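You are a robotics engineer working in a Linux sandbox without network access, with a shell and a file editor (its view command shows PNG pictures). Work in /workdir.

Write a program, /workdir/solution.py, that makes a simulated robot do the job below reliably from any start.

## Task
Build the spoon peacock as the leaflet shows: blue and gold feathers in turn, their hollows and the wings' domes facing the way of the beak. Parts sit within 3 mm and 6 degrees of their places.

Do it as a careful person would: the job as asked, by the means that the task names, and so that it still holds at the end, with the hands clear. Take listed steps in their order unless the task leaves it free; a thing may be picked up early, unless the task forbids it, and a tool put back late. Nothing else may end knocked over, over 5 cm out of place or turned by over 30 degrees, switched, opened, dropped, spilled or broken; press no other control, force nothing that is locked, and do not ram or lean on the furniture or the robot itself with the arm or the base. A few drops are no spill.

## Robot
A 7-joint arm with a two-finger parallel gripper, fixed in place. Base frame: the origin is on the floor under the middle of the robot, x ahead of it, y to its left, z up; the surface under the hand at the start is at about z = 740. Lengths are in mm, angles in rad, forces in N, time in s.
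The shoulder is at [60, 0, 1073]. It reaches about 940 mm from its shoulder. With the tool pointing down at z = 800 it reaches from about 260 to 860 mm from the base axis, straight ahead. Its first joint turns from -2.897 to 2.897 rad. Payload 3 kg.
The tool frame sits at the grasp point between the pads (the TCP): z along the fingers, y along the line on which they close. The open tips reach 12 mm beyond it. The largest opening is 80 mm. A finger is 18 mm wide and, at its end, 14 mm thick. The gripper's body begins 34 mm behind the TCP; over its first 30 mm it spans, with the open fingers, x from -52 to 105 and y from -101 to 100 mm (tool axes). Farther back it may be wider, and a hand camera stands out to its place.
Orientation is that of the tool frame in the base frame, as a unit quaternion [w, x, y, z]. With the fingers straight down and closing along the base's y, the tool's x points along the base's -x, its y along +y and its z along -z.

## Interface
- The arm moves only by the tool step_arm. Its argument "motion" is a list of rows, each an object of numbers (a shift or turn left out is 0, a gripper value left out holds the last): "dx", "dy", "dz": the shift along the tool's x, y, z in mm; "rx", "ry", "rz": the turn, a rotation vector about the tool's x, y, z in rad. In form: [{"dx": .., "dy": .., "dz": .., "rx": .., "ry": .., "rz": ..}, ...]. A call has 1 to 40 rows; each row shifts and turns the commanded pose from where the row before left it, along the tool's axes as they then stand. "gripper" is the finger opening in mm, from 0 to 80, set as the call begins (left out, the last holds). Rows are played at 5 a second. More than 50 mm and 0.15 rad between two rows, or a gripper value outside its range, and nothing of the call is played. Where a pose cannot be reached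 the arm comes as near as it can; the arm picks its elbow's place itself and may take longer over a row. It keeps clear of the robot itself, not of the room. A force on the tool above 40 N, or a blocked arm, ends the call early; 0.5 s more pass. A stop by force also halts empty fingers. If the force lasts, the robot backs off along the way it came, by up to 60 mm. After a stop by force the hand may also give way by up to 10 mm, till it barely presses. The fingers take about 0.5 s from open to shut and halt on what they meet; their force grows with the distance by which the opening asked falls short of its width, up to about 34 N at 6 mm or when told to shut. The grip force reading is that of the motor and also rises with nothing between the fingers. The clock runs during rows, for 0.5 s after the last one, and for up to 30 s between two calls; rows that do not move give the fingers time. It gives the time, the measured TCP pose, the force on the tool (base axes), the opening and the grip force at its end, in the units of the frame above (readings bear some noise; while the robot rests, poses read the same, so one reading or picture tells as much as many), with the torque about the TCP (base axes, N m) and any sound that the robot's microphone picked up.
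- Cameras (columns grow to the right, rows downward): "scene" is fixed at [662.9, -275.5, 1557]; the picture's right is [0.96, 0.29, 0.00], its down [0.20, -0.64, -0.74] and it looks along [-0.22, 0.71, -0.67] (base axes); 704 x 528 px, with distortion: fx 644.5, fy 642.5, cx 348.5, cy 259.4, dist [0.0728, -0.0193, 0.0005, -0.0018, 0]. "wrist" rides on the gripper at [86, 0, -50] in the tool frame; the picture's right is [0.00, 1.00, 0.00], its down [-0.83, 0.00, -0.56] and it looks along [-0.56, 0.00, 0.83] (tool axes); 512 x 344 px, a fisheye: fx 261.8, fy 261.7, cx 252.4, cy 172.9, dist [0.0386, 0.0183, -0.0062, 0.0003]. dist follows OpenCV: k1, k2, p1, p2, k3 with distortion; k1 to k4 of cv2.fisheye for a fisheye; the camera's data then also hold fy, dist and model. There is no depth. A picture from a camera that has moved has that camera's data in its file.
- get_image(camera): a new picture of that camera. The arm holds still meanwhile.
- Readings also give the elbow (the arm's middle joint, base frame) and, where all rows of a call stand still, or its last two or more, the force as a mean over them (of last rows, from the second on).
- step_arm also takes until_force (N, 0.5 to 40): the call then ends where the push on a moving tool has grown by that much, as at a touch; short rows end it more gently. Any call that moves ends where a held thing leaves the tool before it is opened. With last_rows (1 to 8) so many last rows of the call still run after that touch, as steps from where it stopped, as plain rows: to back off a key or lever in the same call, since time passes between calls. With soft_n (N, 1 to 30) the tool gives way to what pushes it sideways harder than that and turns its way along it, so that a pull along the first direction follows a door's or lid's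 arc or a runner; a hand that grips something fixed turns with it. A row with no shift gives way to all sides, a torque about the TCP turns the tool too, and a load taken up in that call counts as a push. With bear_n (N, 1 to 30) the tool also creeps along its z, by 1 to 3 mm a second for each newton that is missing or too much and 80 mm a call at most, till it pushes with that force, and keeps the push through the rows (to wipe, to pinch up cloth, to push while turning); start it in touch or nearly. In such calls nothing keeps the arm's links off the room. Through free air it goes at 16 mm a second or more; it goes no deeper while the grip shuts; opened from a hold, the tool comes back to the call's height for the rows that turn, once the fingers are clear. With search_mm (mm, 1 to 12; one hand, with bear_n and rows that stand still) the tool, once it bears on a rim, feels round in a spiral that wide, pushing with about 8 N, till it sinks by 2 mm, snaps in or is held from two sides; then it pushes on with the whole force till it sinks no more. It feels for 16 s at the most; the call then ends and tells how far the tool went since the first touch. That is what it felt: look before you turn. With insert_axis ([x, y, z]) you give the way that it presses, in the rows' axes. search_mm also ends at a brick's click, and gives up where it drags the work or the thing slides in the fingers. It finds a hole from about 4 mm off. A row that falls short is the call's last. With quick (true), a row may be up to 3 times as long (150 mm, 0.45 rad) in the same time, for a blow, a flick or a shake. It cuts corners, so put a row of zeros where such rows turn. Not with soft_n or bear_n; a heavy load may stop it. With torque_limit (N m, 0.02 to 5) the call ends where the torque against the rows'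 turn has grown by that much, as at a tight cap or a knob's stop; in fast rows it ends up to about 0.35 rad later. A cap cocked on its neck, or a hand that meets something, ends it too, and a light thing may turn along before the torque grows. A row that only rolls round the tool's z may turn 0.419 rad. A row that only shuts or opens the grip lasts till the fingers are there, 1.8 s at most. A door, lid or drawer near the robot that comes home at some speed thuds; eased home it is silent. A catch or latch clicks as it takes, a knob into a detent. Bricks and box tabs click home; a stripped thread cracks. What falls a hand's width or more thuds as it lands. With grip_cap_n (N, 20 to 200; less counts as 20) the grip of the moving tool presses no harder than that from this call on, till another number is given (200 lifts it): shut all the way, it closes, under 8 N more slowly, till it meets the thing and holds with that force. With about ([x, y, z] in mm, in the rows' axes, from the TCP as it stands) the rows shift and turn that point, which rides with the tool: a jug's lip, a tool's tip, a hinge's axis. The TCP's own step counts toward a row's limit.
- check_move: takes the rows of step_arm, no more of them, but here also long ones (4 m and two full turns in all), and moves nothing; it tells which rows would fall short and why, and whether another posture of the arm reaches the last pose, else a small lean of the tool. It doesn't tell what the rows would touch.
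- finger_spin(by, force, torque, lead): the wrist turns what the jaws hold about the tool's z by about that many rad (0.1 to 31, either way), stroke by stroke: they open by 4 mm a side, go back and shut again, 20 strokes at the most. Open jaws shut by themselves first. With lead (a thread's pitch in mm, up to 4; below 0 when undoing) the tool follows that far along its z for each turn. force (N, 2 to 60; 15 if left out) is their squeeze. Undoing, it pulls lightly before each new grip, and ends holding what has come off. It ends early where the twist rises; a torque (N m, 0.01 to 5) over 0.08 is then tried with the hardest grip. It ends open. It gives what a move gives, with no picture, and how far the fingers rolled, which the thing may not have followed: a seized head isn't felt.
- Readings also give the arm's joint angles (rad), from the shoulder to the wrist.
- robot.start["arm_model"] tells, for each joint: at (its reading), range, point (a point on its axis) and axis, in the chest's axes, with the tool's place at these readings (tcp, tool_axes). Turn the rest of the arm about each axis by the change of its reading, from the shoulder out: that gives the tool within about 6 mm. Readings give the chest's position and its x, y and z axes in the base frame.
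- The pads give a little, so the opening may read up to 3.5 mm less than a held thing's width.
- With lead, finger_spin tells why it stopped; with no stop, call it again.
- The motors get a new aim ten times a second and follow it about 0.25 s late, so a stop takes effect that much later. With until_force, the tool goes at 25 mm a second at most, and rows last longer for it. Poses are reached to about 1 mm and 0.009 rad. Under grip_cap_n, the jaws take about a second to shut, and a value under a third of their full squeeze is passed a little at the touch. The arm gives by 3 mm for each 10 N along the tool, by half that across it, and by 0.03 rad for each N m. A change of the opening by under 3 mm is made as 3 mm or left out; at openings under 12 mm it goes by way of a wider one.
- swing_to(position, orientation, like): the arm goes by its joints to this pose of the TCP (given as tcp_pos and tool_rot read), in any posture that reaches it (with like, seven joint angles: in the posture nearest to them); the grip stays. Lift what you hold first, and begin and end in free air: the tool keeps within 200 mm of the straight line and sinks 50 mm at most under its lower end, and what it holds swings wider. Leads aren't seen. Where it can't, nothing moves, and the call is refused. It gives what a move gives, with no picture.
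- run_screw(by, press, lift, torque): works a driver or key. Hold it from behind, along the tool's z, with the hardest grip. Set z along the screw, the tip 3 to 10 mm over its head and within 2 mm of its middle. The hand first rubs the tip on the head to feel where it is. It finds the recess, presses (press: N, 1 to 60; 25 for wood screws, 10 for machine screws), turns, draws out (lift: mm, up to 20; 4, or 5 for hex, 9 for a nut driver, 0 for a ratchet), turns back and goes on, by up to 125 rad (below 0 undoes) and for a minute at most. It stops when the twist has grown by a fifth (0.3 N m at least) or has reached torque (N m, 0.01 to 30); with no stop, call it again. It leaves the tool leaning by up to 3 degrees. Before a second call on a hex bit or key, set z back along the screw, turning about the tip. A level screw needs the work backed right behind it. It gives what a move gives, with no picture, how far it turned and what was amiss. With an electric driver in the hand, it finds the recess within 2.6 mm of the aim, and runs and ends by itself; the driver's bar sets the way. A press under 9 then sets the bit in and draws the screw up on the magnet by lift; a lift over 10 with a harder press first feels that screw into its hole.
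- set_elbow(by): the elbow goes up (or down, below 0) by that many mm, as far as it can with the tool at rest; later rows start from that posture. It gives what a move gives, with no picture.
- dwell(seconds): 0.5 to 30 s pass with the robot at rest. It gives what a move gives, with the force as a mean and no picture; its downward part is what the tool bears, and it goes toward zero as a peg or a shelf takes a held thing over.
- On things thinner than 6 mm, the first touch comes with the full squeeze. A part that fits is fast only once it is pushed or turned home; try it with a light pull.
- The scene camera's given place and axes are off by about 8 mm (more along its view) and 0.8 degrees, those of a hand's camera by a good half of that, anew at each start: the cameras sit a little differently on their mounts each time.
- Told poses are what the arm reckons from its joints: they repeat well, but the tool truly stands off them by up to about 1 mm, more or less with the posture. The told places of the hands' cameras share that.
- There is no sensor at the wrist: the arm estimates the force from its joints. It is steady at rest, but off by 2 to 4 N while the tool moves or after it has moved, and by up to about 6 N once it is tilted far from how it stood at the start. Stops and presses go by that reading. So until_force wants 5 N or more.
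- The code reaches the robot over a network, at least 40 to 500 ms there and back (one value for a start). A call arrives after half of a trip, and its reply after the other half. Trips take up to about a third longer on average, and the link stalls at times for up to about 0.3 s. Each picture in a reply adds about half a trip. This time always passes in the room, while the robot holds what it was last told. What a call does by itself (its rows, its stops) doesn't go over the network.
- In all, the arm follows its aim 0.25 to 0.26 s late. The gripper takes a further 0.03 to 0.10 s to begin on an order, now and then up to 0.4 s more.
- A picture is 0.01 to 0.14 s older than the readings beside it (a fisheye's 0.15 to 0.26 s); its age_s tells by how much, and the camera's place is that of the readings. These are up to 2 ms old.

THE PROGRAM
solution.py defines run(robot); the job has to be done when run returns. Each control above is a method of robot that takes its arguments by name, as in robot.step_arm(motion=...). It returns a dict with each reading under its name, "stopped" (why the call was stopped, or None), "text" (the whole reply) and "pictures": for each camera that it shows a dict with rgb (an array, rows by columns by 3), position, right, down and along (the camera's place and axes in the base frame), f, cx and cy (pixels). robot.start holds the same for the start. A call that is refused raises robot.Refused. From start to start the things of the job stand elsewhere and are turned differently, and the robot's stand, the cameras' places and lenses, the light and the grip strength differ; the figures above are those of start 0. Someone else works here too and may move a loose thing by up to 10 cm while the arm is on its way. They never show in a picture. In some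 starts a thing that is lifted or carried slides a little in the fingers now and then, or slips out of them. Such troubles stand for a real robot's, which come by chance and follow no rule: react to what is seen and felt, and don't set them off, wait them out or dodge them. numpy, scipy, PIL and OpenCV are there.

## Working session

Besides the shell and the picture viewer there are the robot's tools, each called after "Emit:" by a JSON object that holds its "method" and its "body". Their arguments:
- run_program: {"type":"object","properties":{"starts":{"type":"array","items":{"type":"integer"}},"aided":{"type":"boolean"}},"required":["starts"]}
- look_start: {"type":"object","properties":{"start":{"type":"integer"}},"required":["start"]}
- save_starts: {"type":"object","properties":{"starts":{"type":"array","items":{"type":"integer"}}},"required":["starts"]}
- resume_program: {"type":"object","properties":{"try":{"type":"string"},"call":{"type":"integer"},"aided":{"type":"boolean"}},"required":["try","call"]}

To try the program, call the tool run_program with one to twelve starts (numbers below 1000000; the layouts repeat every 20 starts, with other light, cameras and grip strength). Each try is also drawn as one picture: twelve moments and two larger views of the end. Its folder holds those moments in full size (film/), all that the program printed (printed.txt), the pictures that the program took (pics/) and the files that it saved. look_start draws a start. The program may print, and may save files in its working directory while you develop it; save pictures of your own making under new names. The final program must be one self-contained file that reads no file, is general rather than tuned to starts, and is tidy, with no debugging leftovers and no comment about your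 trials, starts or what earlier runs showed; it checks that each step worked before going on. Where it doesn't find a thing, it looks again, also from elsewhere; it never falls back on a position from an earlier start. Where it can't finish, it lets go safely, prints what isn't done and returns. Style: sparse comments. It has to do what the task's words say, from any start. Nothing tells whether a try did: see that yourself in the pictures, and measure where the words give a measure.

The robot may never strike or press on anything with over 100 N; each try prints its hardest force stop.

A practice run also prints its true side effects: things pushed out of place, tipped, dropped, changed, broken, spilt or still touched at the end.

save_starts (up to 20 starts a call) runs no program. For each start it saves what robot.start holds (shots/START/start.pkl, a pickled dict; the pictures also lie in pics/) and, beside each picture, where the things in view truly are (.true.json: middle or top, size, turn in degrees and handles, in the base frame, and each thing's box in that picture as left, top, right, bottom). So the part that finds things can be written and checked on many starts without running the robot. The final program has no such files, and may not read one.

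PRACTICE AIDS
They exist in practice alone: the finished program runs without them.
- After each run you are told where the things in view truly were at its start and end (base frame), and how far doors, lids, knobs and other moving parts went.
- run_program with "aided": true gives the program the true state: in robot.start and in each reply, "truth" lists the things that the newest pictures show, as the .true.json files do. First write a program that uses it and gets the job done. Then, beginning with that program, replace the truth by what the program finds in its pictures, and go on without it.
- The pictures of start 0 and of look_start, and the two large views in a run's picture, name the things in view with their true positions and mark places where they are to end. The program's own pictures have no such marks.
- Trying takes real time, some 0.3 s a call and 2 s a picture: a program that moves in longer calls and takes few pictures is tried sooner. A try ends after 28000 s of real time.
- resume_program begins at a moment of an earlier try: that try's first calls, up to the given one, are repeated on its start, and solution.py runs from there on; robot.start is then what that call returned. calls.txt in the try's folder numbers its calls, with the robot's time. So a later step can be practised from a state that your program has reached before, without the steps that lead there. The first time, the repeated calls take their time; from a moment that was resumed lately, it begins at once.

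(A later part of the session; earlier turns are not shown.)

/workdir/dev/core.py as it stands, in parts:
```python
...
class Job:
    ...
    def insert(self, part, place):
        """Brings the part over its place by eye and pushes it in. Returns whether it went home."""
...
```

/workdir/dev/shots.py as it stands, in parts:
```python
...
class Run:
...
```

```bash
cd /workdir && cat src/f_parts.py src/g_job.py
```

```text
# ---------------------------------------------------------------- the kit

LYING = shift(z=4) @ ry(87.5) @ rz(-4.6)  # the neck on its side


class Place:
    """Where a part goes in along its -z: how deep, how far past home to aim, how far it is left to drop."""

    def __init__(self, owner, local, depth, push=1, drop=0):
        self.owner, self.local, self.depth, self.push, self.drop = owner, local, depth, push, drop

    @property
    def pose(self):
        return self.local if self.owner is None else self.owner.pose @ self.local


class Grip:
    """The tool's pose on a part, the part's width there and the opening to come with."""

    def __init__(self, pose, width, opening, cost=0.0, true=True):
        self.pose, self.width, self.opening, self.cost, self.true = pose, width, opening, cost, true


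def make_grips(kind):
    def fanned(point, yaws, leans, width, opening, liked=0, tilt=0):
        return [Grip(shift(*point) @ rx(tilt) @ hand((0, 0, 0), yaw, lean), width, opening, abs(lean - liked) / 40)
                for yaw in yaws for lean in leans]

    return {
        "plinth": fanned((0, -16, 68), (90, -90), (0,), 30, 50),
        "fan": fanned((0, 0, 38), (0, 180), (0, -15, 15, -30, -45, -58), 7.6, 24),
        "feather": fanned((0, 2.65, 116), (0, 180), (0, -15, 15, -30), 6.7, 26, tilt=1.7),
        "tube": fanned((0, 0, 33), (-90, -70, -110, -50, -130), (20, 10, 30), 11.4, 24, 20),
        "body": fanned((0, -21.9, 66), (-90,), (15, 25, 5), 12.5, 26, 15),
        "wing": fanned((0, -1, 60), (-90,), (30, 40), 34.6, 41, 30) + fanned((0, -1, 62.5), (-90,), (22,), 34, 41, 30)
        + fanned((0, -3.7, 60), (0, 180), (0,), 8.5, 24),
        "neck": fanned((0, -4, 100), (-90,), (30, 20, 40), 12.5, 26, 30)
        + fanned((0, -4, 100), (-90, 90), (0,), 12.5, 26, 30)
        + [Grip(hand((-9.5, -4, 100), 180, lean), 6.8, 20, abs(lean - 42) / 40) for lean in (42, 50, 58)]
        + [Grip(inv(LYING) @ hand((x, y, 13.8 + abs(lean) / 9), yaw, lean), width, 16, cost + abs(lean) / 40, False)
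           for x, y, width, cost in ((95, -4, 6.8, 0), (57, 4.2, 2, 0.2), (11, 0, 2.4, 0.4))
           for yaw in (0, 180) for lean in (0, -25)],
        "crest": fanned((0, 0, 31), (0, 180), (0, -15, 15), 2.4, 16),
    }[kind]


class Part(Thing):
    """A part of the peacock. While it stands in a place, rest is how it was last known to sit there."""

    def __init__(self, name, shapes, home, seat, lean):
        self.kind = name.split()[-1]
        super().__init__(name, shapes[self.kind])
        self.seat, self.grips = seat, make_grips(self.kind)
        self.tip = np.array([0, 0, self.shape.corners[:, 2].min()])
        self.pivot = shift(*self.tip) @ shift(z=8)
        self.play = {"fan": 0.25, "tube": 0.4, "body": 0.7}.get(self.kind, 1.7)
        self.place = self.rest = None
        if home:
            self.stand(home, rx(lean))

    def stand(self, place, lean=EYE):
        self.place, self.parent = place, place.owner
        self.local = self.rest = place.local @ self.pivot @ lean @ inv(self.pivot)

    def offset(self, place):
        """Where the part is, as a twist from its home in that place."""
        return untwist(inv(place.pose @ self.pivot) @ self.pose @ self.pivot)


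def make_parts(shapes, block, rack, plinth):
    """The parts in the leaflet's order."""
    def part(name, home, seat, lean=0.0):
        parts.append(Part(name, shapes, home, seat, lean))
        return parts[-1]

    parts = []
    fan = part("fan", Place(block, shift(45, 70, 50), 28), Place(plinth, shift(0, 38, 68), 28, 12))
    for colour, y, slots in (("gold", -40, zip((-50, 0, 50), (-36, 0, 36))),
                             ("blue", 40, zip((-75, -25, 25, 75), (-54, -18, 18, 54)))):
        for x, angle in slots:
            part(f"{colour} feather", Place(rack, shift(x, y, 4), 16), Place(fan, ry(angle) @ shift(z=34), 20), -3.15)
    for x, side in ((20, -1), (70, 1)):
        part("tube", Place(block, shift(x, 5, 20), 30), Place(plinth, shift(12 * side, -16, 28), 52, 0, 36))
    body = part("body", Place(block, shift(-65, 50, 20), 20), Place(plinth, shift(0, -16, 62), 18, 3))
    for x, side in ((-20, 1), (-75, -1)):
        part("wing", Place(block, shift(x, -70, 4), 16),
             Place(body, shift(28.3 * side, 12.1, 62.5) @ ry(45 * side) @ shift(z=-17), 17), 2.5)
    neck = part("neck", None, Place(body, shift(0, -21.9, 53), 17, 3))
    part("crest", Place(block, shift(30, -70, 4), 16), Place(neck, shift(0, -4, 87), 15, 2), 1.5)
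    return parts


# ---------------------------------------------------------------- the job

TABLE = 740.0


class Job:
    def __init__(self, robot):
        shapes = make_shapes()
        self.room = Room(TABLE)
        self.arm = Arm(robot, self.room)
        self.eye = Eye(robot, self.arm, self.room)
        self.block, self.rack, self.plinth, self.leaflet = (
            Thing(name, shapes[name]) for name in ("block", "rack", "plinth", "leaflet"))
        self.parts = make_parts(shapes, self.block, self.rack, self.plinth)
        self.neck = self.parts[-2]
        self.why = []
        slots = [(self.block, 80, -70)] + [(p.place.owner, *p.place.local[:2, 3]) for p in self.parts
                                          if p.kind in ("feather", "wing", "crest")]
        self.slots = [Place(owner, shift(x, y, 4) @ rz(angle), 16) for owner, x, y in slots for angle in (0, 180)]
        camera = robot.start["pictures"]["scene"]
        ahead = camera["position"] + camera["along"] * (TABLE - camera["position"][2]) / camera["along"][2]
        self.finder = Finder(self.eye, 620 * unit(ahead[:2]))

    def group(self, thing):
        return [thing] + [p for p in self.parts if p is not thing and p.rides(thing)]

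    def slack(self, thing, scale=1.0):
        if thing is self.leaflet:
            return np.multiply((8, 3, 1, 0.5, 0.2, 1.2), scale), EYE
        if thing.parent is self.arm:
            return np.multiply((0.6, 0.5, 0.6, 1.2, 0.6, 0.7), scale), inv(thing.local)
        if isinstance(thing, Part) and thing.place:
            return np.multiply((0.25, 0.25, 0.3) + (thing.play,) * 3, scale), thing.pivot
        if isinstance(thing, Part):
            middle = apply(thing.pose, thing.shape.corners.mean(0))
            return np.multiply((1.5, 1.5, 0, 0, 0, 1.5), scale), inv(thing.pose) @ shift(*middle)
        return level(2 * scale, scale, 0.3)

    # ------------------------------------------------------------ looking

    def usable(self, poses, gap=25):
        """Which of the poses the arm reaches with room to spare."""
        poses = np.array(poses)
        q, room = self.arm.chain.postures(poses)
        joints = self.arm.chain.forward(q)[2]
        cloud = self.room.cloud(self.arm.carried())
        return (room > 0.15) & (self.room.clearance(poses, self.arm.opening, cloud, joints, self.arm.load()) > gap)

    def view(self, point, distance, yaw, lean):
        """The tool's pose for a look at the point; at yaw 0 the camera is on the robot's side."""
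        tool = hand((0, 0, 0), bearing(point) + 180 + yaw, lean)
        camera = tool @ self.eye.mount
        return shift(*(point - camera[:3, 3] - distance * camera[:3, 2])) @ tool

    def look_at(self, point, distance, angles, gap=25):
        pictures = []
        for yaw, lean in angles:
            poses = [self.view(point, distance + more, yaw * share, lean + back)
                     for share in (1, 0.5) for more in (0, 40, 80, 140) for back in (0, 15, 30)]
            for pose in itertools.compress(poses, self.usable(poses, gap)):
                self.arm.travel(pose)
                pictures.append(self.eye.look())
                break
        return pictures

    def sweep(self, rings):
        arm, pictures = self.arm, []
        arm.go(raised(arm.aim, max(0, TABLE + 400 - arm.aim[2, 3])))
        way = np.sign(bearing(self.finder.centre) - bearing(arm.aim[:2, 3])) or 1
        for reach, lean, angles in rings:
            for angle in angles:
                arm.travel(rz(bearing(self.finder.centre) + way * angle) @ hand((reach, 0, TABLE + 400), 180, lean))
                pictures.append(self.eye.look())
            way = -way
        return pictures

    def choose(self, pictures, thing, candidates, scale=3):
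        """Takes the candidate pose whose edges show best."""
        group, results = self.group(thing), []
        self.room.things += group
        for merit, thing.pose in candidates:
            if merit > 0.7 * candidates[0][0]:
                self.eye.fit(pictures, {thing: self.slack(thing, scale)})
                results.append((merit + np.mean([self.eye.score(pictures, [t]) for t in group]), thing.pose))
        thing.pose = max(results, key=lambda result: result[0])[1]

    def survey(self):
        pictures = self.sweep([(520, -24, (-45, -15, 15, 45)), (700, -10, (-32, 0, 32))])
        self.room.things[:] = self.arm.carried()
        boards = [self.block, self.rack, self.plinth]
        for k, board in enumerate(boards):
            self.choose(pictures, board, self.finder.boards(pictures, board))
            self.eye.fit(pictures, {b: self.slack(b, 3) for b in boards[:k + 1]}, False, self.eye.doubt, 5)
        self.choose(pictures, self.leaflet, self.finder.sheet(pictures), 2)
        return pictures

    def calibrate(self):
        """Finds how the camera sits on the hand, from close looks at the block and the plinth."""
        pictures, slacks = [], {}
        for board in (self.block, self.plinth):
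            pictures += self.look_at(apply(board.pose, (0, 0, 45)), 215, ((-60, 0), (0, -30), (80, 0), (0, 10)))
            slacks[board] = self.slack(board, 2)
        self.eye.fit(pictures, slacks, False, 1.0, 10)
        slacks.update({p: self.slack(p) for p in self.parts if p.parent is self.block})
        self.eye.fit(pictures, slacks, False, 1.0)
        self.eye.doubt = 0.0
        return pictures
```

```bash
cd /workdir && cat src/h_job.py; cat dev/dbg.py dev/run1.py dev/shots.py dev/fake.py dev/t19.py
```

```text
    def refit(self, pictures, thing, scale=1.0, slacks=()):
        """Fits a thing, and what bears it, where it was last seen."""
        stack = thing.stack()
        for part in stack[1:]:
            part.local = part.rest
        scores = self.eye.fit(pictures, {**{t: self.slack(t, scale) for t in stack}, **dict(slacks)})
        if scores[0] < 0.4:
            raise Moved(f"the {stack[0].name} is not where it was")
        return scores[len(stack) - 1]

    def find_neck(self, pictures):
        neck, things = self.neck, self.room.things
        specks = self.finder.specks(pictures)
        for _, neck.pose in self.finder.strays(pictures, neck, [LYING], specks, 110):
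            if np.linalg.norm(np.subtract(specks, apply(neck.pose, (0, -20, 80))), axis=1).min() > 25:
                continue
            close = self.look_at(apply(neck.pose, (0, 0, 60)), 170, ((0, -30), (45, -10)))
            if self.eye.fit(close, {neck: self.slack(neck, 3)})[0] > 0.4:
                things.append(neck)
                return
        raise Trouble("the neck was not found")

    # ------------------------------------------------------------ planning

    def rate(self, thing, pose, lift, grips):
        """How well each grip suits the thing at this pose, from which it leaves by lift; 0 if not at all."""
        goals = np.array([[pose @ g.pose, pose @ g.pose @ shift(z=-45), shift(*lift) @ pose @ g.pose] for g in grips])
        cloud = self.room.cloud(self.group(thing))
        cloud = cloud[np.linalg.norm(cloud - pose[:3, 3], axis=1) < 480]
        merits = np.zeros(len(grips))
        gaps = [self.room.clearance(poses, g.opening, cloud).min() for poses, g in zip(goals, grips)]
        clear = np.flatnonzero(np.array(gaps) > 0.3)
        if len(clear):
            q, room = self.arm.chain.postures(goals[clear].reshape(-1, 4, 4))
            joints = self.arm.chain.forward(q)[2]
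            for k, spare, points in zip(clear, room.reshape(-1, 3).min(1), joints[::3]):
                if spare > 0.08 and self.room.clearance(goals[k, :1], grips[k].opening, cloud, points[None])[0] > 0.3:
                    merits[k] = min(spare / 0.5, 1) * (0.5 + min(gaps[k] / 16, 0.5)) / (1 + 0.5 * grips[k].cost)
        return merits

    def rate_at(self, part, place=None):
        pose = part.pose if place is None else place.pose @ shift(z=place.drop)
        place = place or part.place
        if place and place.depth:
            return self.rate(part, pose, pose[:3, 2] * (place.depth + 10), part.grips) * [g.true for g in part.grips]
        return self.rate(part, pose, (0, 0, 25), part.grips)

    def free_spots(self, skip, reach):
        """Points among the things on the table that have nothing within reach."""
        corners = [apply(t.pose, t.shape.corners) for t in (self.block, self.rack, self.plinth)]
        corners.append(apply(self.leaflet.pose, [(-210, 0, 0), (210, 0, 0)]))
        planes = ConvexHull(np.vstack(corners)[:, :2]).equations
        spots = np.mgrid[-400:401:20, -500:501:20].reshape(2, -1).T + self.plinth.pose[:2, 3]
        gaps = cKDTree(self.room.cloud(skip)[:, :2]).query(spots)[0]
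        return spots[((spots @ planes[:, :2].T + planes[:, 2]).max(1) < -20) & (gaps > reach)]

    def plan(self, part):
        """The grip and the next place for a part: its seat, else a slot or a board from which it gets there."""
        here, onward = self.rate_at(part), self.rate_at(part, part.seat)
        options = [(here * onward, part.seat)]
        for places in (self.free_slots, self.layovers):
            if max(merits.max() for merits, _ in options) < 0.08:
                stages = [(self.rate_at(part, place), place) for place in places(part)]
                stages = [(merits * 0.7 * np.sqrt((merits * onward).max()), place) for merits, place in stages]
                onward = np.max([merits for merits, _ in stages] + [0 * here], axis=0)
                options += [(here * merits, place) for merits, place in stages]
        merits, place = max(options, key=lambda option: option[0].max())
        if not merits.any():
            raise Trouble(f"no grip suits the {part.name}")
        return part.grips[merits.argmax()], place

    def free_slots(self, part):
        taken = [p.pose[:3, 3] for p in self.parts if p is not part]
        return [slot for slot in self.slots if part.kind in ("feather", "wing", "neck", "crest")
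                and np.linalg.norm(taken - slot.pose[:3, 3], axis=1).min() > 15]

    def layovers(self, part):
        """Places on top of the boards where the part could lie as it does now."""
        points = apply(part.pose, part.shape.corners)
        lying = shift(*-points.mean(0)[:2], -points[:, 2].min()) @ part.pose
        return [Place(board, shift(z=20) @ rz(angle) @ lying, 0)
                for board in (self.rack, self.block) for angle in range(0, 360, 30)]

    def foresee(self, part):
        """Ratings of the part's grips where it waits and at its seat, once the parts before it are in."""
        states = [(p, p.parent, p.local) for p in self.parts[:self.parts.index(part)]]
        for earlier, _, _ in states:
            earlier.parent, earlier.local = earlier.seat.owner, earlier.seat.local
        ratings = self.rate_at(part), self.rate_at(part, part.seat)
        for earlier, parent, local in states:
            earlier.parent, earlier.local = parent, local
        return ratings

    def suits(self, part, least):
        here, there = self.foresee(part)
        return there.max() > least and (here.max() > least / 3 or part is self.neck and self.rate_at(part).any())

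    def plinth_way(self, goal):
        """A grip and poses that take the plinth to the goal, just above the table."""
        plinth, start = self.plinth, self.plinth.pose
        cloud = self.room.cloud([plinth])
        cloud = cloud[(cloud[:, 2] < TABLE + 45) & (np.linalg.norm(cloud - start[:3, 3], axis=1) < 450)]
        ends = shift(*(goal - start)[:3, 3]) @ start, shift(*(start - goal)[:3, 3]) @ goal
        for via in (goal,) + ends:
            way = [start] + line(start, via, 8, 4) + line(via, goal, 8, 4)
            gaps = [np.linalg.norm(np.maximum(np.abs(apply(inv(pose), cloud)[:, :2]) - (70, 55), 0), axis=1).min()
                    for pose in way]
            if min(gaps) < min(6, gaps[0] - 0.3) or gaps[-1] < 10:
                continue
            for grip in make_grips("plinth"):
                poses = np.array(way[::3] + [goal]) @ grip.pose
                if (self.arm.chain.postures(poses)[1].min() > 0.15
                        and self.room.clearance(poses, grip.opening, self.room.cloud([plinth])).min() > 5):
                    return grip, way

    # ------------------------------------------------------------ handling

    def righted(self, thing, grip):
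        """The pose that the jaws give a part with play: it keeps only its turn about their line."""
        if not isinstance(thing, Part) or not thing.place:
            return thing.pose
        offset, closing = thing.offset(thing.place), grip.pose[:3, 1]
        offset[3:] = closing * (closing @ offset[3:])
        return thing.place.pose @ thing.pivot @ twist(offset) @ inv(thing.pivot)

    def take(self, thing, grip):
        """Looks from above, looks again from close, and closes the fingers on the thing."""
        arm = self.arm

        def before(distance):
            return self.righted(thing, grip) @ grip.pose @ shift(z=-distance)

        top = max(apply(t.pose, t.shape.corners)[:, 2].max() for t in self.group(thing.stack()[0]))
        if abs(arm.opening - grip.opening) > 2.5:
            arm.grip(grip.opening)
        arm.travel(raised(before(30), max(15, top + 35 - before(30)[2, 3])))
        pictures = [self.eye.look()]
        self.refit(pictures, thing)
        clear = arm.go(before(30), step=15, until_force=10)
        pictures.append(self.eye.look())
        self.refit(pictures, thing)
        if not clear or not arm.creep([before(distance) for distance in (10, 0)], tolerance=0.7):
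            raise Moved(f"the hand met something over the {thing.name}")
        thing.pose = self.righted(thing, grip)
        arm.seize(thing, grip.width)
        thing.local = twist(untwist(thing.local @ grip.pose) * (1, 0, 1, 0, 1, 0)) @ inv(grip.pose)

    def plinth_plan(self):
        """A grip and a way to where the plinth faces the robot with room for the hand; None if it is there."""
        plinth, start = self.plinth, self.plinth.pose
        options = [(0.0, start)] if unit(start[:2, 1]) @ unit(start[:2, 3]) > 0.8 else []
        for spot, angle in itertools.product([start[:2, 3], *self.free_spots([plinth], 66)], (-8, 8, -24, 24)):
            reach = np.linalg.norm(spot)
            cost = np.linalg.norm(spot - start[:2, 3]) + abs(angle + 3) + 2 * max(0, abs(reach - 620) - 70)
            options.append((cost, shift(*spot, start[2, 3]) @ rz(bearing(spot) - 90 + angle)))
        options = [goal for _, goal in sorted(options, key=lambda option: option[0])[:160]]
        checks = self.parts[::-1]
        for least, goal in itertools.product((0.3, 0.12), options):
            way = None if goal is start else self.plinth_way(goal)
            if way or goal is start:
                plinth.pose = goal
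                hindrance = next((part for part in checks if not self.suits(part, least)), None)
                plinth.pose = start
                if hindrance is None:
                    return way
                checks.sort(key=lambda part: part is not hindrance)
                self.why.append(self.parts.index(hindrance))
        raise Trouble("no room for the peacock")

    def parking(self, part):
        """A grip, and a place on the table where the part can still be reached when its turn comes."""
        start, here, best = part.pose, self.rate_at(part), (0, None, None)
        middle = apply(start, part.shape.corners.mean(0))[:2]
        spots = self.free_spots([part], 62)
        away = np.linalg.norm(spots - self.plinth.pose[:2, 3], axis=1).clip(0, 240)
        for spot in spots[np.argsort(np.abs(np.linalg.norm(spots, axis=1) - 560) / 3 - away)[:40:4]]:
            for angle in range(0, 360, 45):
                part.pose = shift(*spot) @ rz(angle) @ shift(*-middle) @ start
                merits = here * self.rate_at(part) * self.foresee(part)[0].max()
                if merits.max() > best[0]:
                    best = merits.max(), part.grips[merits.argmax()], Place(None, part.pose, 0)
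            if best[0] > 0.1:
                break
        part.pose = start
        if not best[0]:
            raise Trouble(f"no place to lay the {part.name} aside")
        return best[1:]

    def set_plinth(self):
        arm, plan = self.arm, self.plinth_plan()
        if plan:
            grip, way = plan
            self.take(self.plinth, grip)
            poses = [raised(pose, 7) @ grip.pose for pose in way]
            arm.go(poses[0], step=3)
            arm.play(poses[::2] + poses[-1:] * 2)
            arm.go(raised(arm.aim, -7), step=2)
            arm.release(grip.opening, None)
            self.plinth.pose = way[-1]
            arm.go(raised(arm.aim, 50))

    def study(self, thing):
        """Measures a standing thing and what it stands on, from two sides."""
        middle = apply(thing.pose, (thing.shape.corners.min(0) + thing.shape.corners.max(0)) / 2)
        pictures = self.look_at(middle, 185, ((-40, 0), (40, 10)))
        spread, pivot = self.slack(thing, 1.3)
        if thing.parent:
            spread[2] = 2
        score = self.refit(pictures, thing, 1, {thing: (spread, pivot)})
        for part in thing.stack()[1:][-1:]:
            part.rest = part.local
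        return score

    def inspect(self, part):
        """Measures how the part sits in the fingers, with the white leaflet behind it."""
        arm, sheet = self.arm, self.leaflet.pose
        tip = apply(part.local, part.tip)
        options = []
        for x, height, lean, distance in itertools.product((-130, -60, 0, 60, 130), (70, 120), (0, 15, 30), (60, 110, 170)):
            tool = sheet @ hand((0, 0, 0), -90, lean)
            sight = tool[:3, :3] @ unit(tip - self.eye.mount[:3, 3])
            spot = apply(sheet, (x, height / np.tan(np.radians(60)), height))
            tool = shift(*(spot - distance * sight - apply(tool, tip))) @ tool
            options.append((distance + abs(x) / 3 + np.linalg.norm(tool[:3, 3] - self.plinth.pose[:3, 3]) / 4, tool))
        poses = [tool for _, tool in sorted(options, key=lambda option: option[0])]
        pose = next(itertools.compress(poses, self.usable(poses, 26)), None)
        if pose is None:
            raise Trouble("no place before the leaflet is in reach")
        arm.travel(pose)
        pictures = [self.eye.look()]
        for step in ((13, 4, 18), (-13, 12, 34)):
            arm.go(shift(*(sheet[:3, :3] @ step)) @ pose)
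            pictures.append(self.eye.look())
        # The print moves from picture to picture and the part does not, so the brightest of them wipes the print out.
        blank = Picture({**pictures[0].lens, "rgb": np.max([p.rgb for p in pictures], axis=0)}, arm.pose, arm.opening)
        spread, pivot = self.slack(part)
        start, results = part.local, []
        for sliding, handicap in ((1, 0), (5, 0.035)):
            part.local = start
            score = self.eye.fit([blank], {part: (spread * (sliding, 1, sliding, 1, sliding, 1), pivot)})[0]
            results.append((score - handicap, part.local))
        score, part.local = max(results, key=lambda result: result[0])
        return score

    def insert(self, part, place):
        """Brings the part over its place by eye and pushes it in. Returns whether it went home."""
        arm = self.arm

        def over(height):
            return place.pose @ shift(z=height) @ inv(part.local)

        def push(goal):
            arm.go(shift(*place.pose[:3, 2] * (goal - height)) @ arm.aim, step=3, until_force=12 + 1.5 * place.push)
            self.refit([self.eye.look()], place.owner)
            return part.offset(place)[2]

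        pictures = []
        for move, gap in ((arm.travel, 28), (arm.go, 11)):
            move(over(place.depth + gap))
            pictures.append(self.eye.look())
            self.refit(pictures, place.owner)
        height = place.depth + 1.5
        if arm.creep([over(height + gap) for gap in (4, 0)], apply(part.local, part.tip)):
            height = push(place.depth - 7)
        for _ in range(2):
            if place.drop + 1.8 < height < place.depth - 2:
                height = push(place.drop - place.push)
        arm.go(arm.pose)
        if height < place.drop + 2.5:
            return True
        arm.go(shift(*place.pose[:3, 2] * (place.depth + 12 - height)) @ arm.aim, step=6)
        return False

    def move(self, part, grip, place):
        arm = self.arm
        self.take(part, grip)
        home, part.place = part.place, None
        arm.go(shift(*(home.pose[:3, 2] * (home.depth + 8) if home else (0, 0, 25))) @ arm.aim, step=4)
        if home:
            self.refit([self.eye.look()], home.owner)
        if not place.depth:
            goal = place.pose @ inv(part.local)
            arm.travel(raised(goal, 25))
            arm.go(raised(goal, 0.5), step=5, until_force=8)
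            arm.release(grip.opening, place.owner)
        else:
            for _ in range(3):
                self.inspect(part)
                if self.insert(part, place):
                    break
            else:
                raise Trouble(f"the {part.name} does not go in")
            arm.release(grip.opening, place.owner)
            part.stand(place)
        part.rest = part.local
        arm.go(arm.aim @ shift(z=-45), step=15)
        if self.study(part) < 0.3:
            raise Trouble(f"the {part.name} is not where it was put")

    def order_feathers(self):
        """Of each colour, those nearest to the plinth go first, before the tail grows over them."""
        for run in (slice(1, 4), slice(4, 8)):
            self.parts[run] = sorted(self.parts[run], key=lambda p: np.linalg.norm((p.pose - self.plinth.pose)[:2, 3]))

    def build(self):
        pictures = self.survey()
        self.calibrate()
        self.find_neck(pictures)
        self.order_feathers()
        self.set_plinth()
        self.study(self.plinth)
        if self.foresee(self.neck)[0].max() < 0.15:
            self.move(self.neck, *self.parking(self.neck))
        for part in self.parts:
            while part.place is not part.seat:
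                self.move(part, *self.plan(part))
import pickle, time, traceback, zlib
np.set_printoptions(precision=1,suppress=True,linewidth=220)
def rig(robot):
    j=Job(robot); a=j.arm; log=open('log.txt','w'); out=open('shots.pkl','wb'); st=dict(n=0,calls=0,truth=[],t0=time.time())
    pickle.dump(robot.start,out)
    def say(*x): print(f"{a.reading['time']:6.1f} c{st['calls']}",*x,file=log,flush=True)
    j.say=say; j.st=st
    for name in ('step_arm','get_image','set_elbow','dwell','swing_to'):
        def mk(f,name):
            def g(**k):
                r=f(**k); st['calls']+=1
                if r.get('truth'): st['truth']=r['truth']
                if name=='step_arm':
                    odd=[l for l in r['text'].split('\n') if 'sound' in l or 'heard' in l or 'out of reach' in l]
                    if r['stopped'] or odd: say('   !',r['stopped'],str(odd)[:200],'F',r['force'],'open',r['opening'])
                return r
            return g
        setattr(robot,name,mk(getattr(robot,name),name))
    look=j.eye.look
    def look2():
        p=look(); p.n=st['n']; st['n']+=1
        pickle.dump(dict(data=p.lens,tool=p.tool,opening=p.opening,truth=st['truth'],mount=j.eye.mount,read={k:v for k,v in a.reading.items() if k!='pictures'},calls=st['calls'],
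            things=[(t.name,t.pose,t.rides(a)) for t in j.room.things]),out); out.flush(); return p
    j.eye.look=look2
    fit=j.eye.fit
    def fit2(pictures,slacks,*x,**k):
        b={t:t.local for t in slacks}; r=fit(pictures,slacks,*x,**k)
        if len(pictures)<5: say('   fit',[getattr(p,'n','c') for p in pictures],*[f'{t.name} {s:.2f} {untwist(inv(b[t])@t.local)}' for t,s in zip(slacks,r)])
        return r
    j.eye.fit=fit2
    refit=j.refit
    def refit2(P,t,*x,**k):
        r=refit(P,t,*x,**k)
        if a.held is not None and len(P)==1 and isinstance(a.held,Part) and t is a.held.seat.owner: say('     at',a.held.offset(a.held.seat),'F',a.held.seat.pose[:3,:3].T@a.force)
        return r
    j.refit=refit2
    def truth(t):
        c=apply(t.pose,(t.shape.corners.min(0)+t.shape.corners.max(0))/2); T=[x for x in st['truth'] if t.name in x['name']]
        if not T: return ''
        x=min(T,key=lambda x:np.linalg.norm(c-x['centre'])); return f"truth {apply(inv(j.plinth.pose),x['centre'])} off {t.pose[:3,:3].T@(x['centre']-c)} tilt {x['tilt']} vs {np.degrees(np.arccos(t.pose[2,2].clip(-1,1))):.1f}"
    j.truth=truth
    def wrap(o,name,after=None):
        f=getattr(o,name)
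        def g(*x,**k):
            say(name,*[getattr(v,'name','') for v in x]); r=f(*x,**k)
            if after: after(r,*x)
            return r
        setattr(o,name,g)
    def state(p): return dict(parts=[(q.name,getattr(q.parent,'name',None),q.local) for q in j.parts])
    wrap(j,'survey'); wrap(j,'calibrate'); wrap(j,'find_neck',lambda r,*x:say('  ',truth(j.neck)))
    wrap(j,'set_plinth',lambda r:say('  ',untwist(j.plinth.pose)))
    wrap(j,'plan',lambda r,p:say('   grip',p.grips.index(r[0]),'to',getattr(r[1].owner,'name',None),untwist(r[1].local)))
    wrap(j,'take',lambda r,t,g:say('   open',a.opening,'err',untwist(t.local@g.pose),'q',np.array(a.reading['joint angles']),'F',a.force))
    wrap(j,'inspect',lambda r,p:say('  ',truth(p),'open',a.opening,'vs grip',untwist(p.local@st['grip'].pose)))
    creep=a.creep
    def creep2(goals,point=(0,0,0),**k):
        go=a.go; tr=[]
        def go2(g,**kk):
            r=go(g,**kk); G=goals[min(len(tr),len(goals)-1)]; tr.append(G[:3,:3].T@(apply(G,point)-apply(a.pose,point))); return r
        a.go=go2
        try: r=creep(goals,point,**k)
        finally: del a.go
        say('   creep',*tr); return r
    a.creep=creep2
    take=j.take
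    def take2(t,g): st['grip']=g; return take(t,g)
    j.take=take2
    wrap(j,'insert',lambda r,p,pl:say('  ',r,untwist(inv(pl.pose)@p.pose),'q',np.array(a.reading['joint angles']),'F',a.force))
    wrap(j,'study',lambda r,t:say('  ',t.offset(t.place) if getattr(t,'place',None) else '',truth(t)))
    return j
def guarded(j,f):
    try: f()
    except Exception as e:
        j.say(traceback.format_exc()); print(traceback.format_exc()[-350:])
    print('real',round(time.time()-j.st['t0']),'pictures',j.st['n'])
def run(robot):
    j=rig(robot); a=j.arm; move=j.move
    def move2(part,grip,place):
        try: move(part,grip,place)
        except Slipped as e:
            j.say('SLIP',part.name,'at',a.pose[:3,3],traceback.format_exc().count('inspect'),traceback.format_exc().count('insert'))
            a.held=None; j.room.things.remove(part); part.parent=None; part.place=part.seat; part.lost=True; at=a.pose[:3,3]*(1,1,0)+(0,0,745)
            a.grip(20); robot.dwell(seconds=2)
            j.look_at(at,330,((-50,0),(0,-25),(60,0)))
            j.say('   lies',[x for x in j.st['truth'] if part.name in x['name']])
            if part.kind in ('fan','body','neck'): raise
    j.move=move2
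    guarded(j,j.build)
from fake import *
import glob
class Run:
    def __init__(s,n):
        d=glob.glob(f'/workdir/runs/{n}*')[0]; f=open(d+'/shots.pkl','rb'); s.start=pickle.load(f); s.shots=[]
        while True:
            try: s.shots.append(pickle.load(f))
            except EOFError: break
        s.room,s.arm,s.eye=setup(s.start)
    def pic(s,k):
        p=s.shots[k]; P=Picture(p['data'],p['tool'],p['opening']); P.n=k; return P
    def scene(s,k):
        p=s.shots[k]; s.arm.reading=p['read']; s.eye.mount=p['mount']; s.room.things[:]=[]
        for n,P,held in p['things']:
            t=Thing(n,S[n.split()[-1]],None,P)
            if held: t.rest_on(s.arm); s.held=t
            s.room.things.append(t)
    def get(s,n,at=None):
        at=s.arm.pose[:3,3] if at is None else at
        return min([t for t in s.room.things if n in t.name],key=lambda t:np.linalg.norm(apply(t.pose,t.shape.corners.mean(0))-at))
def crop(eye,p,things,centre,half=45,k=4,gain=1.3):
    im=draw(eye,p,things,k,gain); u,v=(p.project(apply(inv(p.tool@eye.mount),centre))*k).astype(int)
    im=cv2.copyMakeBorder(im,*[half*k*2]*4,cv2.BORDER_CONSTANT); u+=half*k*2; v+=half*k*2
    return im[v-half*k:v+half*k,u-half*k:u+half*k]
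def comp(r,k,n=3):
    d=dict(r.shots[k]['data']); d['rgb']=np.max([r.shots[k+i]['data']['rgb'] for i in range(n)],axis=0); return Picture(d,r.shots[k]['tool'],r.shots[k]['opening'])
from lay import *
import time
np.set_printoptions(precision=2,suppress=True,linewidth=200)
S=make_shapes()
class R: pass
def setup(start):
    r=R(); r.start=start; room=Room(740.); arm=Arm(r,room); eye=Eye(r,arm,room); return room,arm,eye
def furnish():
    T={}
    def add(n,shape,parent=None,local=EYE): T[n]=Thing(n,S[shape],T.get(parent),local)
    for n in ('block','rack','plinth','leaflet','neck'): add(n,n)
    add('fan','fan','block',shift(45,70,50)); add('body','body','block',shift(-65,50,20)); add('crest','crest','block',shift(30,-70,4)@rx(1.5))
    for k,x in enumerate((20,70)): add(f'tube{k}','tube','block',shift(x,5,20))
    for k,x in enumerate((-75,-20)): add(f'wing{k}','wing','block',shift(x,-70,4)@rx(2.5))
    for k,x in enumerate((-50,0,50)): add(f'gold{k}','feather','rack',shift(x,-40.4,4)@rx(-3.15))
    for k,x in enumerate((-75,-25,25,75)): add(f'blue{k}','feather','rack',shift(x,39.6,4)@rx(-3.15))
    return T
def true_poses(truth):
    g=lambda n:[t for t in truth if t['name']==n]
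    out={}
    if g('peacock plinth'): t=g('peacock plinth')[0]; out['plinth']=shift(*t['centre'][:2],740)@rz(t['yaw'])
    if len(g('leg tube'))==2:
        out['block']=shift(*np.mean([t['centre'][:2] for t in g('leg tube')],0),740)@rz(g('peacock body')[0]['yaw'])@shift(-45,-5)
    if len(g('blue feather'))==4:
        out['rack']=shift(*np.mean([t['centre'][:2] for t in g('blue feather')],0),740)@rz(g('blue feather')[0]['yaw'])@shift(0,-45)
    if g('peacock neck'): t=g('peacock neck')[0]; out['neck']=shift(*t['centre'])@rz(t['yaw'])
    return out
def draw(eye,p,things,k=2,gain=1.):
    im=cv2.resize(np.clip(p.rgb[...,::-1]*gain,0,255).astype(np.uint8),None,fx=k,fy=k,interpolation=cv2.INTER_CUBIC)
    for t in things:
        s=Sighting(eye,p,t)
        for u,v in (s.pixels+.5)*k: im[int(v),int(u)]=(0,255,0)
    return im
def sheet(ims,cols,path):
    ims=list(ims)
    while len(ims)%cols: ims.append(np.zeros_like(ims[0]))
    cv2.imwrite(path,np.vstack([np.hstack(ims[k:k+cols]) for k in range(0,len(ims),cols)]))
def label(im,t):
    im=np.ascontiguousarray(im); cv2.putText(im,str(t),(3,14),0,0.45,(0,255,255),1,cv2.LINE_AA); return im
def lookat(start):
    c=start['pictures']['scene']; return c['position']+c['along']*(740-c['position'][2])/c['along'][2]
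from shots import *
r=Run('021_start31'); ims=[]
for k,k2 in ((179,182),(191,194)):
    r.scene(k2); P=comp(r,k); t=r.held; r.room.things[:]=[t]
    ims.append(label(crop(r.eye,P,[t],apply(t.pose,(0,-5,68)),105,3,1.),k))
for k,k2 in ((177,177),(178,178),(198,200),(199,200)):
    r.scene(k2); P=r.pic(k); t=r.get('neck')
    ims.append(label(crop(r.eye,P,[t],apply(t.pose,(0,-5,55)),105,3,1.3),k))
sheet(ims,3,'/workdir/v/a.png')
```

View /workdir/start0/pics/000_scene.png

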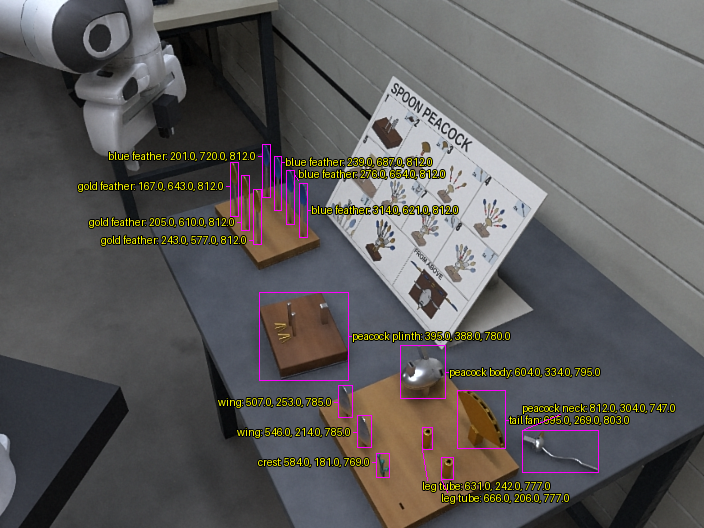

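```bash
cd /workdir && ls runs | tail -30; ls runs/021_start31 | head; ls runs/021_start31/film; tail -80 runs/021_start31/log.txt | cut -c1-250
```

```text
015_start31
015_start32
015_start33
015_start34
015_start35
015_start36
015_start37
015_start38
015_start39
016_start0
016_start32
016_start7
017_start32
018_start32
019_start31
020_start31
020_start42
020_start45
021_start31
021_start40
021_start41
021_start42
021_start43
021_start44
021_start45
021_start46
021_start47
021_start48
021_start49
021_start50
calls.txt
film
film.png
log.txt
pics
printed.txt
shots.pkl
solution.py
00_0s.png
01_41s.png
02_70s.png
03_109s.png
04_158s.png
05_224s.png
06_281s.png
07_390s.png
08_549s.png
09_717s.png
10_797s.png
11_894s.png
 765.7 c532    fit [175, 176] plinth 0.72 [ 0.2  0.6 -0.1  0.  -0.   0. ] body 0.46 [ 0.1  0.1  0.1  0.8 -0.1  0.2] wing 0.59 [ 0.5  0.4  0.7  2.8 -4.7 -0.9]
 765.7 c532    [-0.1 -0.   0.6  2.8 -4.7 -0.9] truth [-47.4  -8.9 141. ] off [0.3 0.3 0. ] tilt 50 vs 49.7
 765.7 c532 plan neck
 765.7 c532    grip 5 to rack [-50. -40.   4.   0.   0. 180.]
 765.7 c532 take neck 
 777.0 c535    fit [177] neck 0.56 [ 0.1 -0.8  0.8 -0.1 -0.   0. ]
 778.6 c537    fit [177, 178] neck 0.41 [-0.1  0.5 -0.3 -0.  -0.   0. ]
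 785.9 c543    creep [2.2 5.  2.3] [0.4 3.3 0.9] [0.4 3.3 1.1] [0.4 3.3 1.1] [2.1 3.2 0.8] [1.2 3.3 0.3]
 787.3 c544    open 5.6 err [ 1.3  0.   0.2  0.  -0.1  0. ] q [ 0.1  0.8 -0.3  1.9  1.4  1.   0.8] F [ 0.3  1.9 -1.3]
 789.5 c545 inspect neck
 799.4 c551    fit ['c'] neck 0.52 [-1.6  1.7 -1.   0.6  0.8  0.1]
 799.4 c551    fit ['c'] neck 0.51 [-1.9  1.7 -1.   0.6  1.3  0.2]
 799.4 c551    truth [-56.7 202.6 252.1] off [ 0.4 -0.2 -0.3] tilt 29 vs 28.2 open 5.6 vs grip [ 2.1  0.6  0.8 -0.5  0.8  0.3]
 799.4 c551 insert neck 
 804.2 c553    fit [182] rack 0.85 [-0.6  0.4  0.3  0.   0.   0.5]
 805.4 c555    fit [182, 183] rack 0.86 [ 0.5 -0.3  0.2  0.  -0.  -0.3]
 811.9 c561    creep [ 4.3 -0.9  1.2] [ 2.  -0.5 -0.2] [ 1.1 -0.7  0.9] [ 1.1 -0.8  0.9] [1.  0.1 0.6] [1.  0.1 0.6]
 813.2 c563    fit [184] rack 0.86 [-0.3 -0.1 -0.1 -0.  -0.  -0.2]
 815.0 c565    fit [185] rack 0.85 [-0.1 -0.1  0.1  0.  -0.  -0. ]
 816.1 c566    True [ 3.1  0.1  4.   0.9 -0.6 -0.8] q [ 0.6  0.5  0.6  2.1  1.4  0.3 -2.2] F [-0.6  0.4 -2.6]
 819.1 c568 study neck
 827.1 c572    fit [186, 187] rack 0.89 [-1.9 -0.  -0.3 -0.   0.  -0.5] neck 0.42 [-0.2  0.8  0.3  4.1  0.7 -1.2]
 827.1 c572    [-0.1  0.3  0.3  4.1  0.7 -1.2] truth [-293.6  -78.1   55.2] off [ 1.  -0.2 -0. ] tilt 3 vs 4.1
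 827.1 c572 plan neck
 827.1 c572    grip 1 to body [  0.  -21.9  53.    0.    0.    0. ]
 827.1 c572 take neck 
 833.0 c575    fit [188] rack 0.88 [-0.5 -0.5  0.1  0.  -0.  -0.1] neck 0.43 [ 0.2  0.1 -0.1  1.  -0.4 -0.3]
 834.6 c577    fit [188, 189] rack 0.86 [ 0.2  0.4 -0.  -0.   0.   0.1] neck 0.42 [ 0.1 -0.2  0.1 -0.8 -0.2 -1.1]
 840.9 c582    creep [1.6 1.9 2.5] [0.8 1.9 2.1] [0.5 0.6 1.3] [0.4 0.6 1.2] [-0.1 -0.3  1.3]
 842.3 c583    open 11.8 err [ 0.1  0.   1.3 -0.   0.4 -0. ] q [ 0.7  0.7  0.5  1.7 -0.1  1.1 -2.3] F [-2.6  1.3  3.4]
 844.3 c585    fit [190] rack 0.86 [ 0.1  0.1  0.3 -0.  -0.   0. ]
 844.3 c585 inspect neck
 857.3 c592    fit ['c'] neck 0.47 [ 0.4 -0.4  0.5 -0.1 -0.2  0.3]
 857.3 c592    fit ['c'] neck 0.46 [ 0.4  0.  -0.  -2.  -0.3 -0.1]
 857.3 c592    truth [-66.4 185.  209.2] off [ 0.3 -0.6 -0.8] tilt 6 vs 5.9 open 11.8 vs grip [ 0.2 -0.1  0.8  0.1  0.5 -0.3]
 857.3 c592 insert neck 
 862.6 c594    fit [194] plinth 0.75 [ 0.  -0.3 -0.2  0.   0.   0.2] body 0.55 [ 0.1  0.1  0.   0.3 -0.1 -0. ]
 862.6 c594      at [-1.7 -1.9 47.5  0.2  0.2 -0.3] F [-2.1  0.6  2.1]
 863.8 c596    fit [194, 195] plinth 0.71 [ 0.1 -0.1 -0.3  0.   0.  -0.1] body 0.56 [ 0.1  0.2 -0.   0.1 -0.1  0. ]
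 866.5 c598    creep [-0.7 -1.8  2.8] [ 0.4 -0.   0.9]
 867.9 c600    fit [196] plinth 0.67 [-0.2  0.1  0.2 -0.   0.  -0. ] body 0.58 [ 0.1 -0.   0.1 -1.  -0.  -0.1]
 867.9 c600      at [-0.1 -1.   9.7  1.2  0.1 -0.1] F [-0.9 -1.4 -0.5]
 870.1 c602    fit [197] plinth 0.64 [ 0.   0.1  0.1 -0.   0.   0.1] body 0.57 [ 0.  -0.1  0.1 -0.6 -0.  -0.6]
 870.1 c602      at [-0.3 -0.4 -0.7  0.8  0.1  0.2] F [-0.5 -0.9  6.6]
 871.3 c603    True [-1.3 -1.5  1.   0.6  0.3 -0.4] q [ 0.8 -0.  -0.1  2.6 -0.3  0.3  0.5] F [1.7 0.3 0.3]
 874.1 c605 study neck
 879.4 c609    fit [198, 199] plinth 0.63 [ 0.7  0.1 -0.   0.  -0.  -0.2] body 0.49 [-0.   0.2  0.1  0.7 -0.3 -0.7] neck 0.41 [-0.2  0.4 -0.2  2.4  0.2  1. ]
 879.4 c609    [-0.1  0.1 -0.2  2.4  0.2  1. ] truth [  0.  -51.4 166.4] off [ 0.5  0.1 -0. ] tilt 2 vs 2.6
 879.4 c609 plan crest
 879.4 c609    grip 0 to neck [ 0. -4. 87.  0.  0.  0.]
 879.4 c609 take crest 
 883.8 c612    fit [200] block 0.79 [-0.2 -0.6  0.3  0.   0.1 -0. ] crest 0.60 [ 0.   0.1  0.  -1.  -0.1 -0. ]
 885.7 c614    fit [200, 201] block 0.82 [ 0.  -0.   0.1  0.   0.1  0. ] crest 0.66 [ 0.1  0.2  0.  -0.8 -0.2  0.2]
 892.8 c620    creep [ 3.8 -2.7  1. ] [ 1.7 -1.8  0.4] [ 1.6 -1.8  0.5] [ 1.6 -1.8  0.5] [ 2.1 -1.1  0.3] [ 2.1 -1.1  0.3]
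 894.2 c621 Traceback (most recent call last):
  File "solution.py", line 1395, in guarded
    try: f()
         ~^^
  File "solution.py", line 1321, in build
    self.move(part, *self.plan(part))
    ~~~~~~~~~^^^^^^^^^^^^^^^^^^^^^^^^
  File "solution.py", line 1404, in move2
    try: move(part,grip,place)
         ~~~~^^^^^^^^^^^^^^^^^
  File "solution.py", line 1281, in move
    self.take(part, grip)
    ~~~~~~~~~^^^^^^^^^^^^
  File "solution.py", line 1389, in take2
    def take2(t,g): st['grip']=g; return take(t,g)
                                         ~~~~^^^^^
  File "solution.py", line 1368, in g
    say(name,*[getattr(v,'name','') for v in x]); r=f(*x,**k)
                                                    ~^^^^^^^^
  File "solution.py", line 1150, in take
    arm.seize(thing, grip.width)
    ~~~~~~~~~^^^^^^^^^^^^^^^^^^^
  File "solution.py", line 407, in seize
    raise Trouble(f"the fingers did not close on the {thing.name}")
<run_path>.Trouble: the fingers did not close on the crest
```

```bash
cd /workdir && head -30 runs/021_start31/calls.txt | cut -c1-260; grep -n "creep" runs/021_start31/log.txt | cut -c1-140
```

```text
1 2.3 s step_arm
2 6.1 s step_arm
3 6.2 s get_image
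4 8.5 s step_arm
5 8.8 s get_image
6 11.3 s step_arm
7 11.4 s get_image
8 13.9 s step_arm
9 14.0 s get_image
10 16.4 s step_arm
11 16.5 s get_image
12 20.6 s step_arm
13 20.7 s get_image
14 24.6 s step_arm
15 24.7 s get_image
16 34.4 s step_arm
17 34.5 s get_image
18 37.5 s step_arm
19 37.6 s get_image
20 41.2 s step_arm
21 41.2 s get_image
22 44.8 s step_arm
23 44.9 s get_image
24 47.3 s step_arm
25 47.3 s get_image
26 50.3 s step_arm
27 50.4 s get_image
28 53.8 s step_arm
29 53.9 s get_image
30 57.5 s step_arm
11:  79.8 c43    creep [-0.  -0.   0.1] [ 0.6 -0.5 -0.1] [-0.3 -0.3  0. ]
22: 109.9 c60    creep [-0.2  0.4 -1. ] [0.  0.2 0.4]
33: 132.0 c77    creep [ 0.5  0.6 -0.2] [0.4 0.5 0.2] [-0.2 -0.3 -0.7] [-0.1 -0.3 -0.3]
47: 157.6 c95    creep [0.6 0.2 0. ] [ 0.7  1.1 -0.2] [-0.1  0.  -0.2]
58: 184.3 c114    creep [-0.6 -0.3 -0.4] [-0.7 -0.1 -0.2] [-0.7 -0.1 -0.2] [ 0.7 -0.4 -0.2] [ 0.4 -0.  -0.1] [ 0.4  0.3 -0. ]
72: 211.3 c133    creep [1.2 1.1 0.3] [ 0.6  0.6 -0.1] [ 0.5  0.6 -0.1] [-0.2 -0.3 -0.2]
83: 235.5 c149    creep [0.8 0.8 0.4] [ 0.5  0.8 -0.2] [ 0.2 -0.  -0.4]
97: 262.6 c167    creep [1.8 1.4 1.2] [1.  0.8 0.9] [ 0.3 -0.1  0.8]
108: 286.1 c183    creep [-0.6  0.   1. ] [0.3 0.5 0.5] [-0.2 -0.2  0.3]
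122: 312.4 c200    creep [1.1 0.1 1.9] [0.3 0.  0.2]
133: 338.1 c219    creep [ 1.  -0.4 -0.9] [ 0.6 -0.6 -0.3] [ 0.6 -0.5 -0.1] [ 0.8 -0.4  0.2] [ 0.1 -0.4 -0.5] [-0.5  0.   0.2]
147: 367.2 c237    creep [ 1.4 -0.   1.5] [ 1.4 -0.3  0.8] [ 0.2  0.4 -0.1]
158: 393.0 c255    creep [ 1.4 -1.3  0.8] [ 0.5 -0.5  0.3] [ 0.6 -0.6  0.4] [ 0.6 -0.6  0.3] [-0.2  0.1  0.6]
172: 422.1 c274    creep [ 1.4 -1.1  2.3] [ 0.6 -0.3  0.8] [ 0.6 -0.3  0.9] [-0.4  0.4 -0.4]
183: 444.7 c291    creep [ 0.4 -1.7  2.4] [ 0.3 -0.5  0.7] [ 0.4 -0.5  0.9] [-0.4 -0.1  0.4]
197: 473.4 c312    creep [ 1.6 -0.3  2.8] [ 0.7 -0.   1.1] [0.7 0.  1.3] [-0.2  0.7  0.3] [-0.2  0.7  0.4] [ 0.1 -0.8  0.2]
208: 500.5 c330    creep [-0.9 -1.   2.9] [-0.3 -1.   1.1] [-0.7 -0.5  0.3] [0.1 0.2 0. ]
222: 530.9 c351    creep [-2.4 -2.7  2.3] [-1.6 -1.7  1.6] [-1.6 -0.7  0.8] [-1.3 -1.1  0.8] [-1.2 -1.2  0.6] [-1.2 -1.3 -0.4]
233: 555.3 c369    creep [-1.5 -1.7  2.8] [-0.  -0.7  1.5] [-0.2 -0.7  0.5] [-0.3 -0.7  0.5] [0.3 0.3 0.4]
247: 580.6 c390    creep [-2.6 -2.4  2.7] [-1.8 -1.1  1.4] [-1.  -1.5  0. ] [-0.9 -1.6  0.2] [-0.9 -1.6  0.1] [-0.9 -1.5  0.2]
258: 603.5 c407    creep [-0.4 -1.8  2.7] [-0.2 -1.1  1.3] [ 0.3 -0.2  1.4] [ 0.2 -0.   0.3]
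272: 627.3 c428    creep [-1.1 -2.7  1.2] [-0.8 -1.5  1.5] [-0.6 -0.5  0.1] [-0.5 -0.6  0.1] [-0.6 -0.5  0.1] [-0.6 -0.5  0.1]
283: 651.8 c445    creep [-1.1 -2.2  2.7] [-0.5 -0.7  1.4] [-0.1 -0.9  0.3] [-0.1  0.   0.2]
297: 677.9 c467    creep [-0.1 -3.6  2.8] [-0.2 -1.8  0.8] [ 0.3 -1.   0.8] [ 0.3 -1.   0.8] [-0.8 -0.8  0.4] [-0.8 -0.8  0.4]
308: 703.5 c485    creep [-0.9 -3.1  1.1] [-0.4 -1.8  0.1] [ 0.2 -0.6  0. ] [ 0.2 -0.7  0.2] [-0.1 -0.1 -0.5]
322: 726.5 c503    creep [ 0.5 -3.9  3.2] [-0.2 -1.5  1.3] [-0.1 -0.3  1. ]
333: 751.9 c521    creep [0.7 1.4 2.9] [ 0.5 -0.3  1.7] [0.7 0.5 0.9] [ 0.1 -0.5  0.1] [ 0.1 -0.4  0.1]
347: 785.9 c543    creep [2.2 5.  2.3] [0.4 3.3 0.9] [0.4 3.3 1.1] [0.4 3.3 1.1] [2.1 3.2 0.8] [1.2 3.3 0.3]
356: 811.9 c561    creep [ 4.3 -0.9  1.2] [ 2.  -0.5 -0.2] [ 1.1 -0.7  0.9] [ 1.1 -0.8  0.9] [1.  0.1 0.6] [1.  0.1 0.6]
368: 840.9 c582    creep [1.6 1.9 2.5] [0.8 1.9 2.1] [0.5 0.6 1.3] [0.4 0.6 1.2] [-0.1 -0.3  1.3]
379: 866.5 c598    creep [-0.7 -1.8  2.8] [ 0.4 -0.   0.9]
393: 892.8 c620    creep [ 3.8 -2.7  1. ] [ 1.7 -1.8  0.4] [ 1.6 -1.8  0.5] [ 1.6 -1.8  0.5] [ 2.1 -1.1  0.3] [ 2.1 -1.1  0.3]
```

```bash
cd /workdir && python - <<E
import sys; sys.path.insert(0,'dev')
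from shots import *
r=Run('021_start31')
print(r.shots[200]['read']['text'])
print({k:v for k,v in r.shots[200]['read'].items() if k not in('text','truth')})
print(r.shots[200]['data'].keys(), r.shots[200]['data']['position'], r.shots[200]['data']['right'])
E
```

```text
time: 883.8
tcp_pos: [520.3, 52.9, 829.6]
tool_rot: [-0.001, 0.921, -0.39, -0.002]
force: [0.0, 1.3, 0.6]
moment: [-0.15, 0.14, 0.04]
opening: 15.8
grasp_force: 0.1
joint angles: [0.506, 0.255, -0.356, 2.512, 0.234, 0.401, -2.396]
elbow: [209.0, 50.2, 1358.9]
joints allow a turn about the tool's z of: [5.061, -1.396]
chest position: [0.1, 0.0, 1073.1]
chest axes: [[1.0, -0.0001, 0.0], [0.0001, 1.0, 0.0], [0.0, 0.0, 1.0]]
{'stopped': None, 'time': 883.8, 'tcp_pos': [520.3, 52.9, 829.6], 'tool_rot': [-0.001, 0.921, -0.39, -0.002], 'force': [0.0, 1.3, 0.6], 'moment': [-0.15, 0.14, 0.04], 'opening': 15.8, 'grasp_force': 0.1, 'joint angles': [0.506, 0.255, -0.356, 2.512, 0.234, 0.401, -2.396], 'elbow': [209.0, 50.2, 1358.9], "joints allow a turn about the tool's z of": [5.061, -1.396], 'chest position': [0.1, 0.0, 1073.1], 'chest axes': [[1.0, -0.0001, 0.0], [0.0001, 1.0, 0.0], [0.0, 0.0, 1.0]]}
dict_keys(['position', 'right', 'down', 'along', 'f', 'cx', 'cy', 'fy', 'dist', 'model', 'age_s', 'rgb']) [581.4  -9.9 880.5] [-0.72 -0.7   0.  ]
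```

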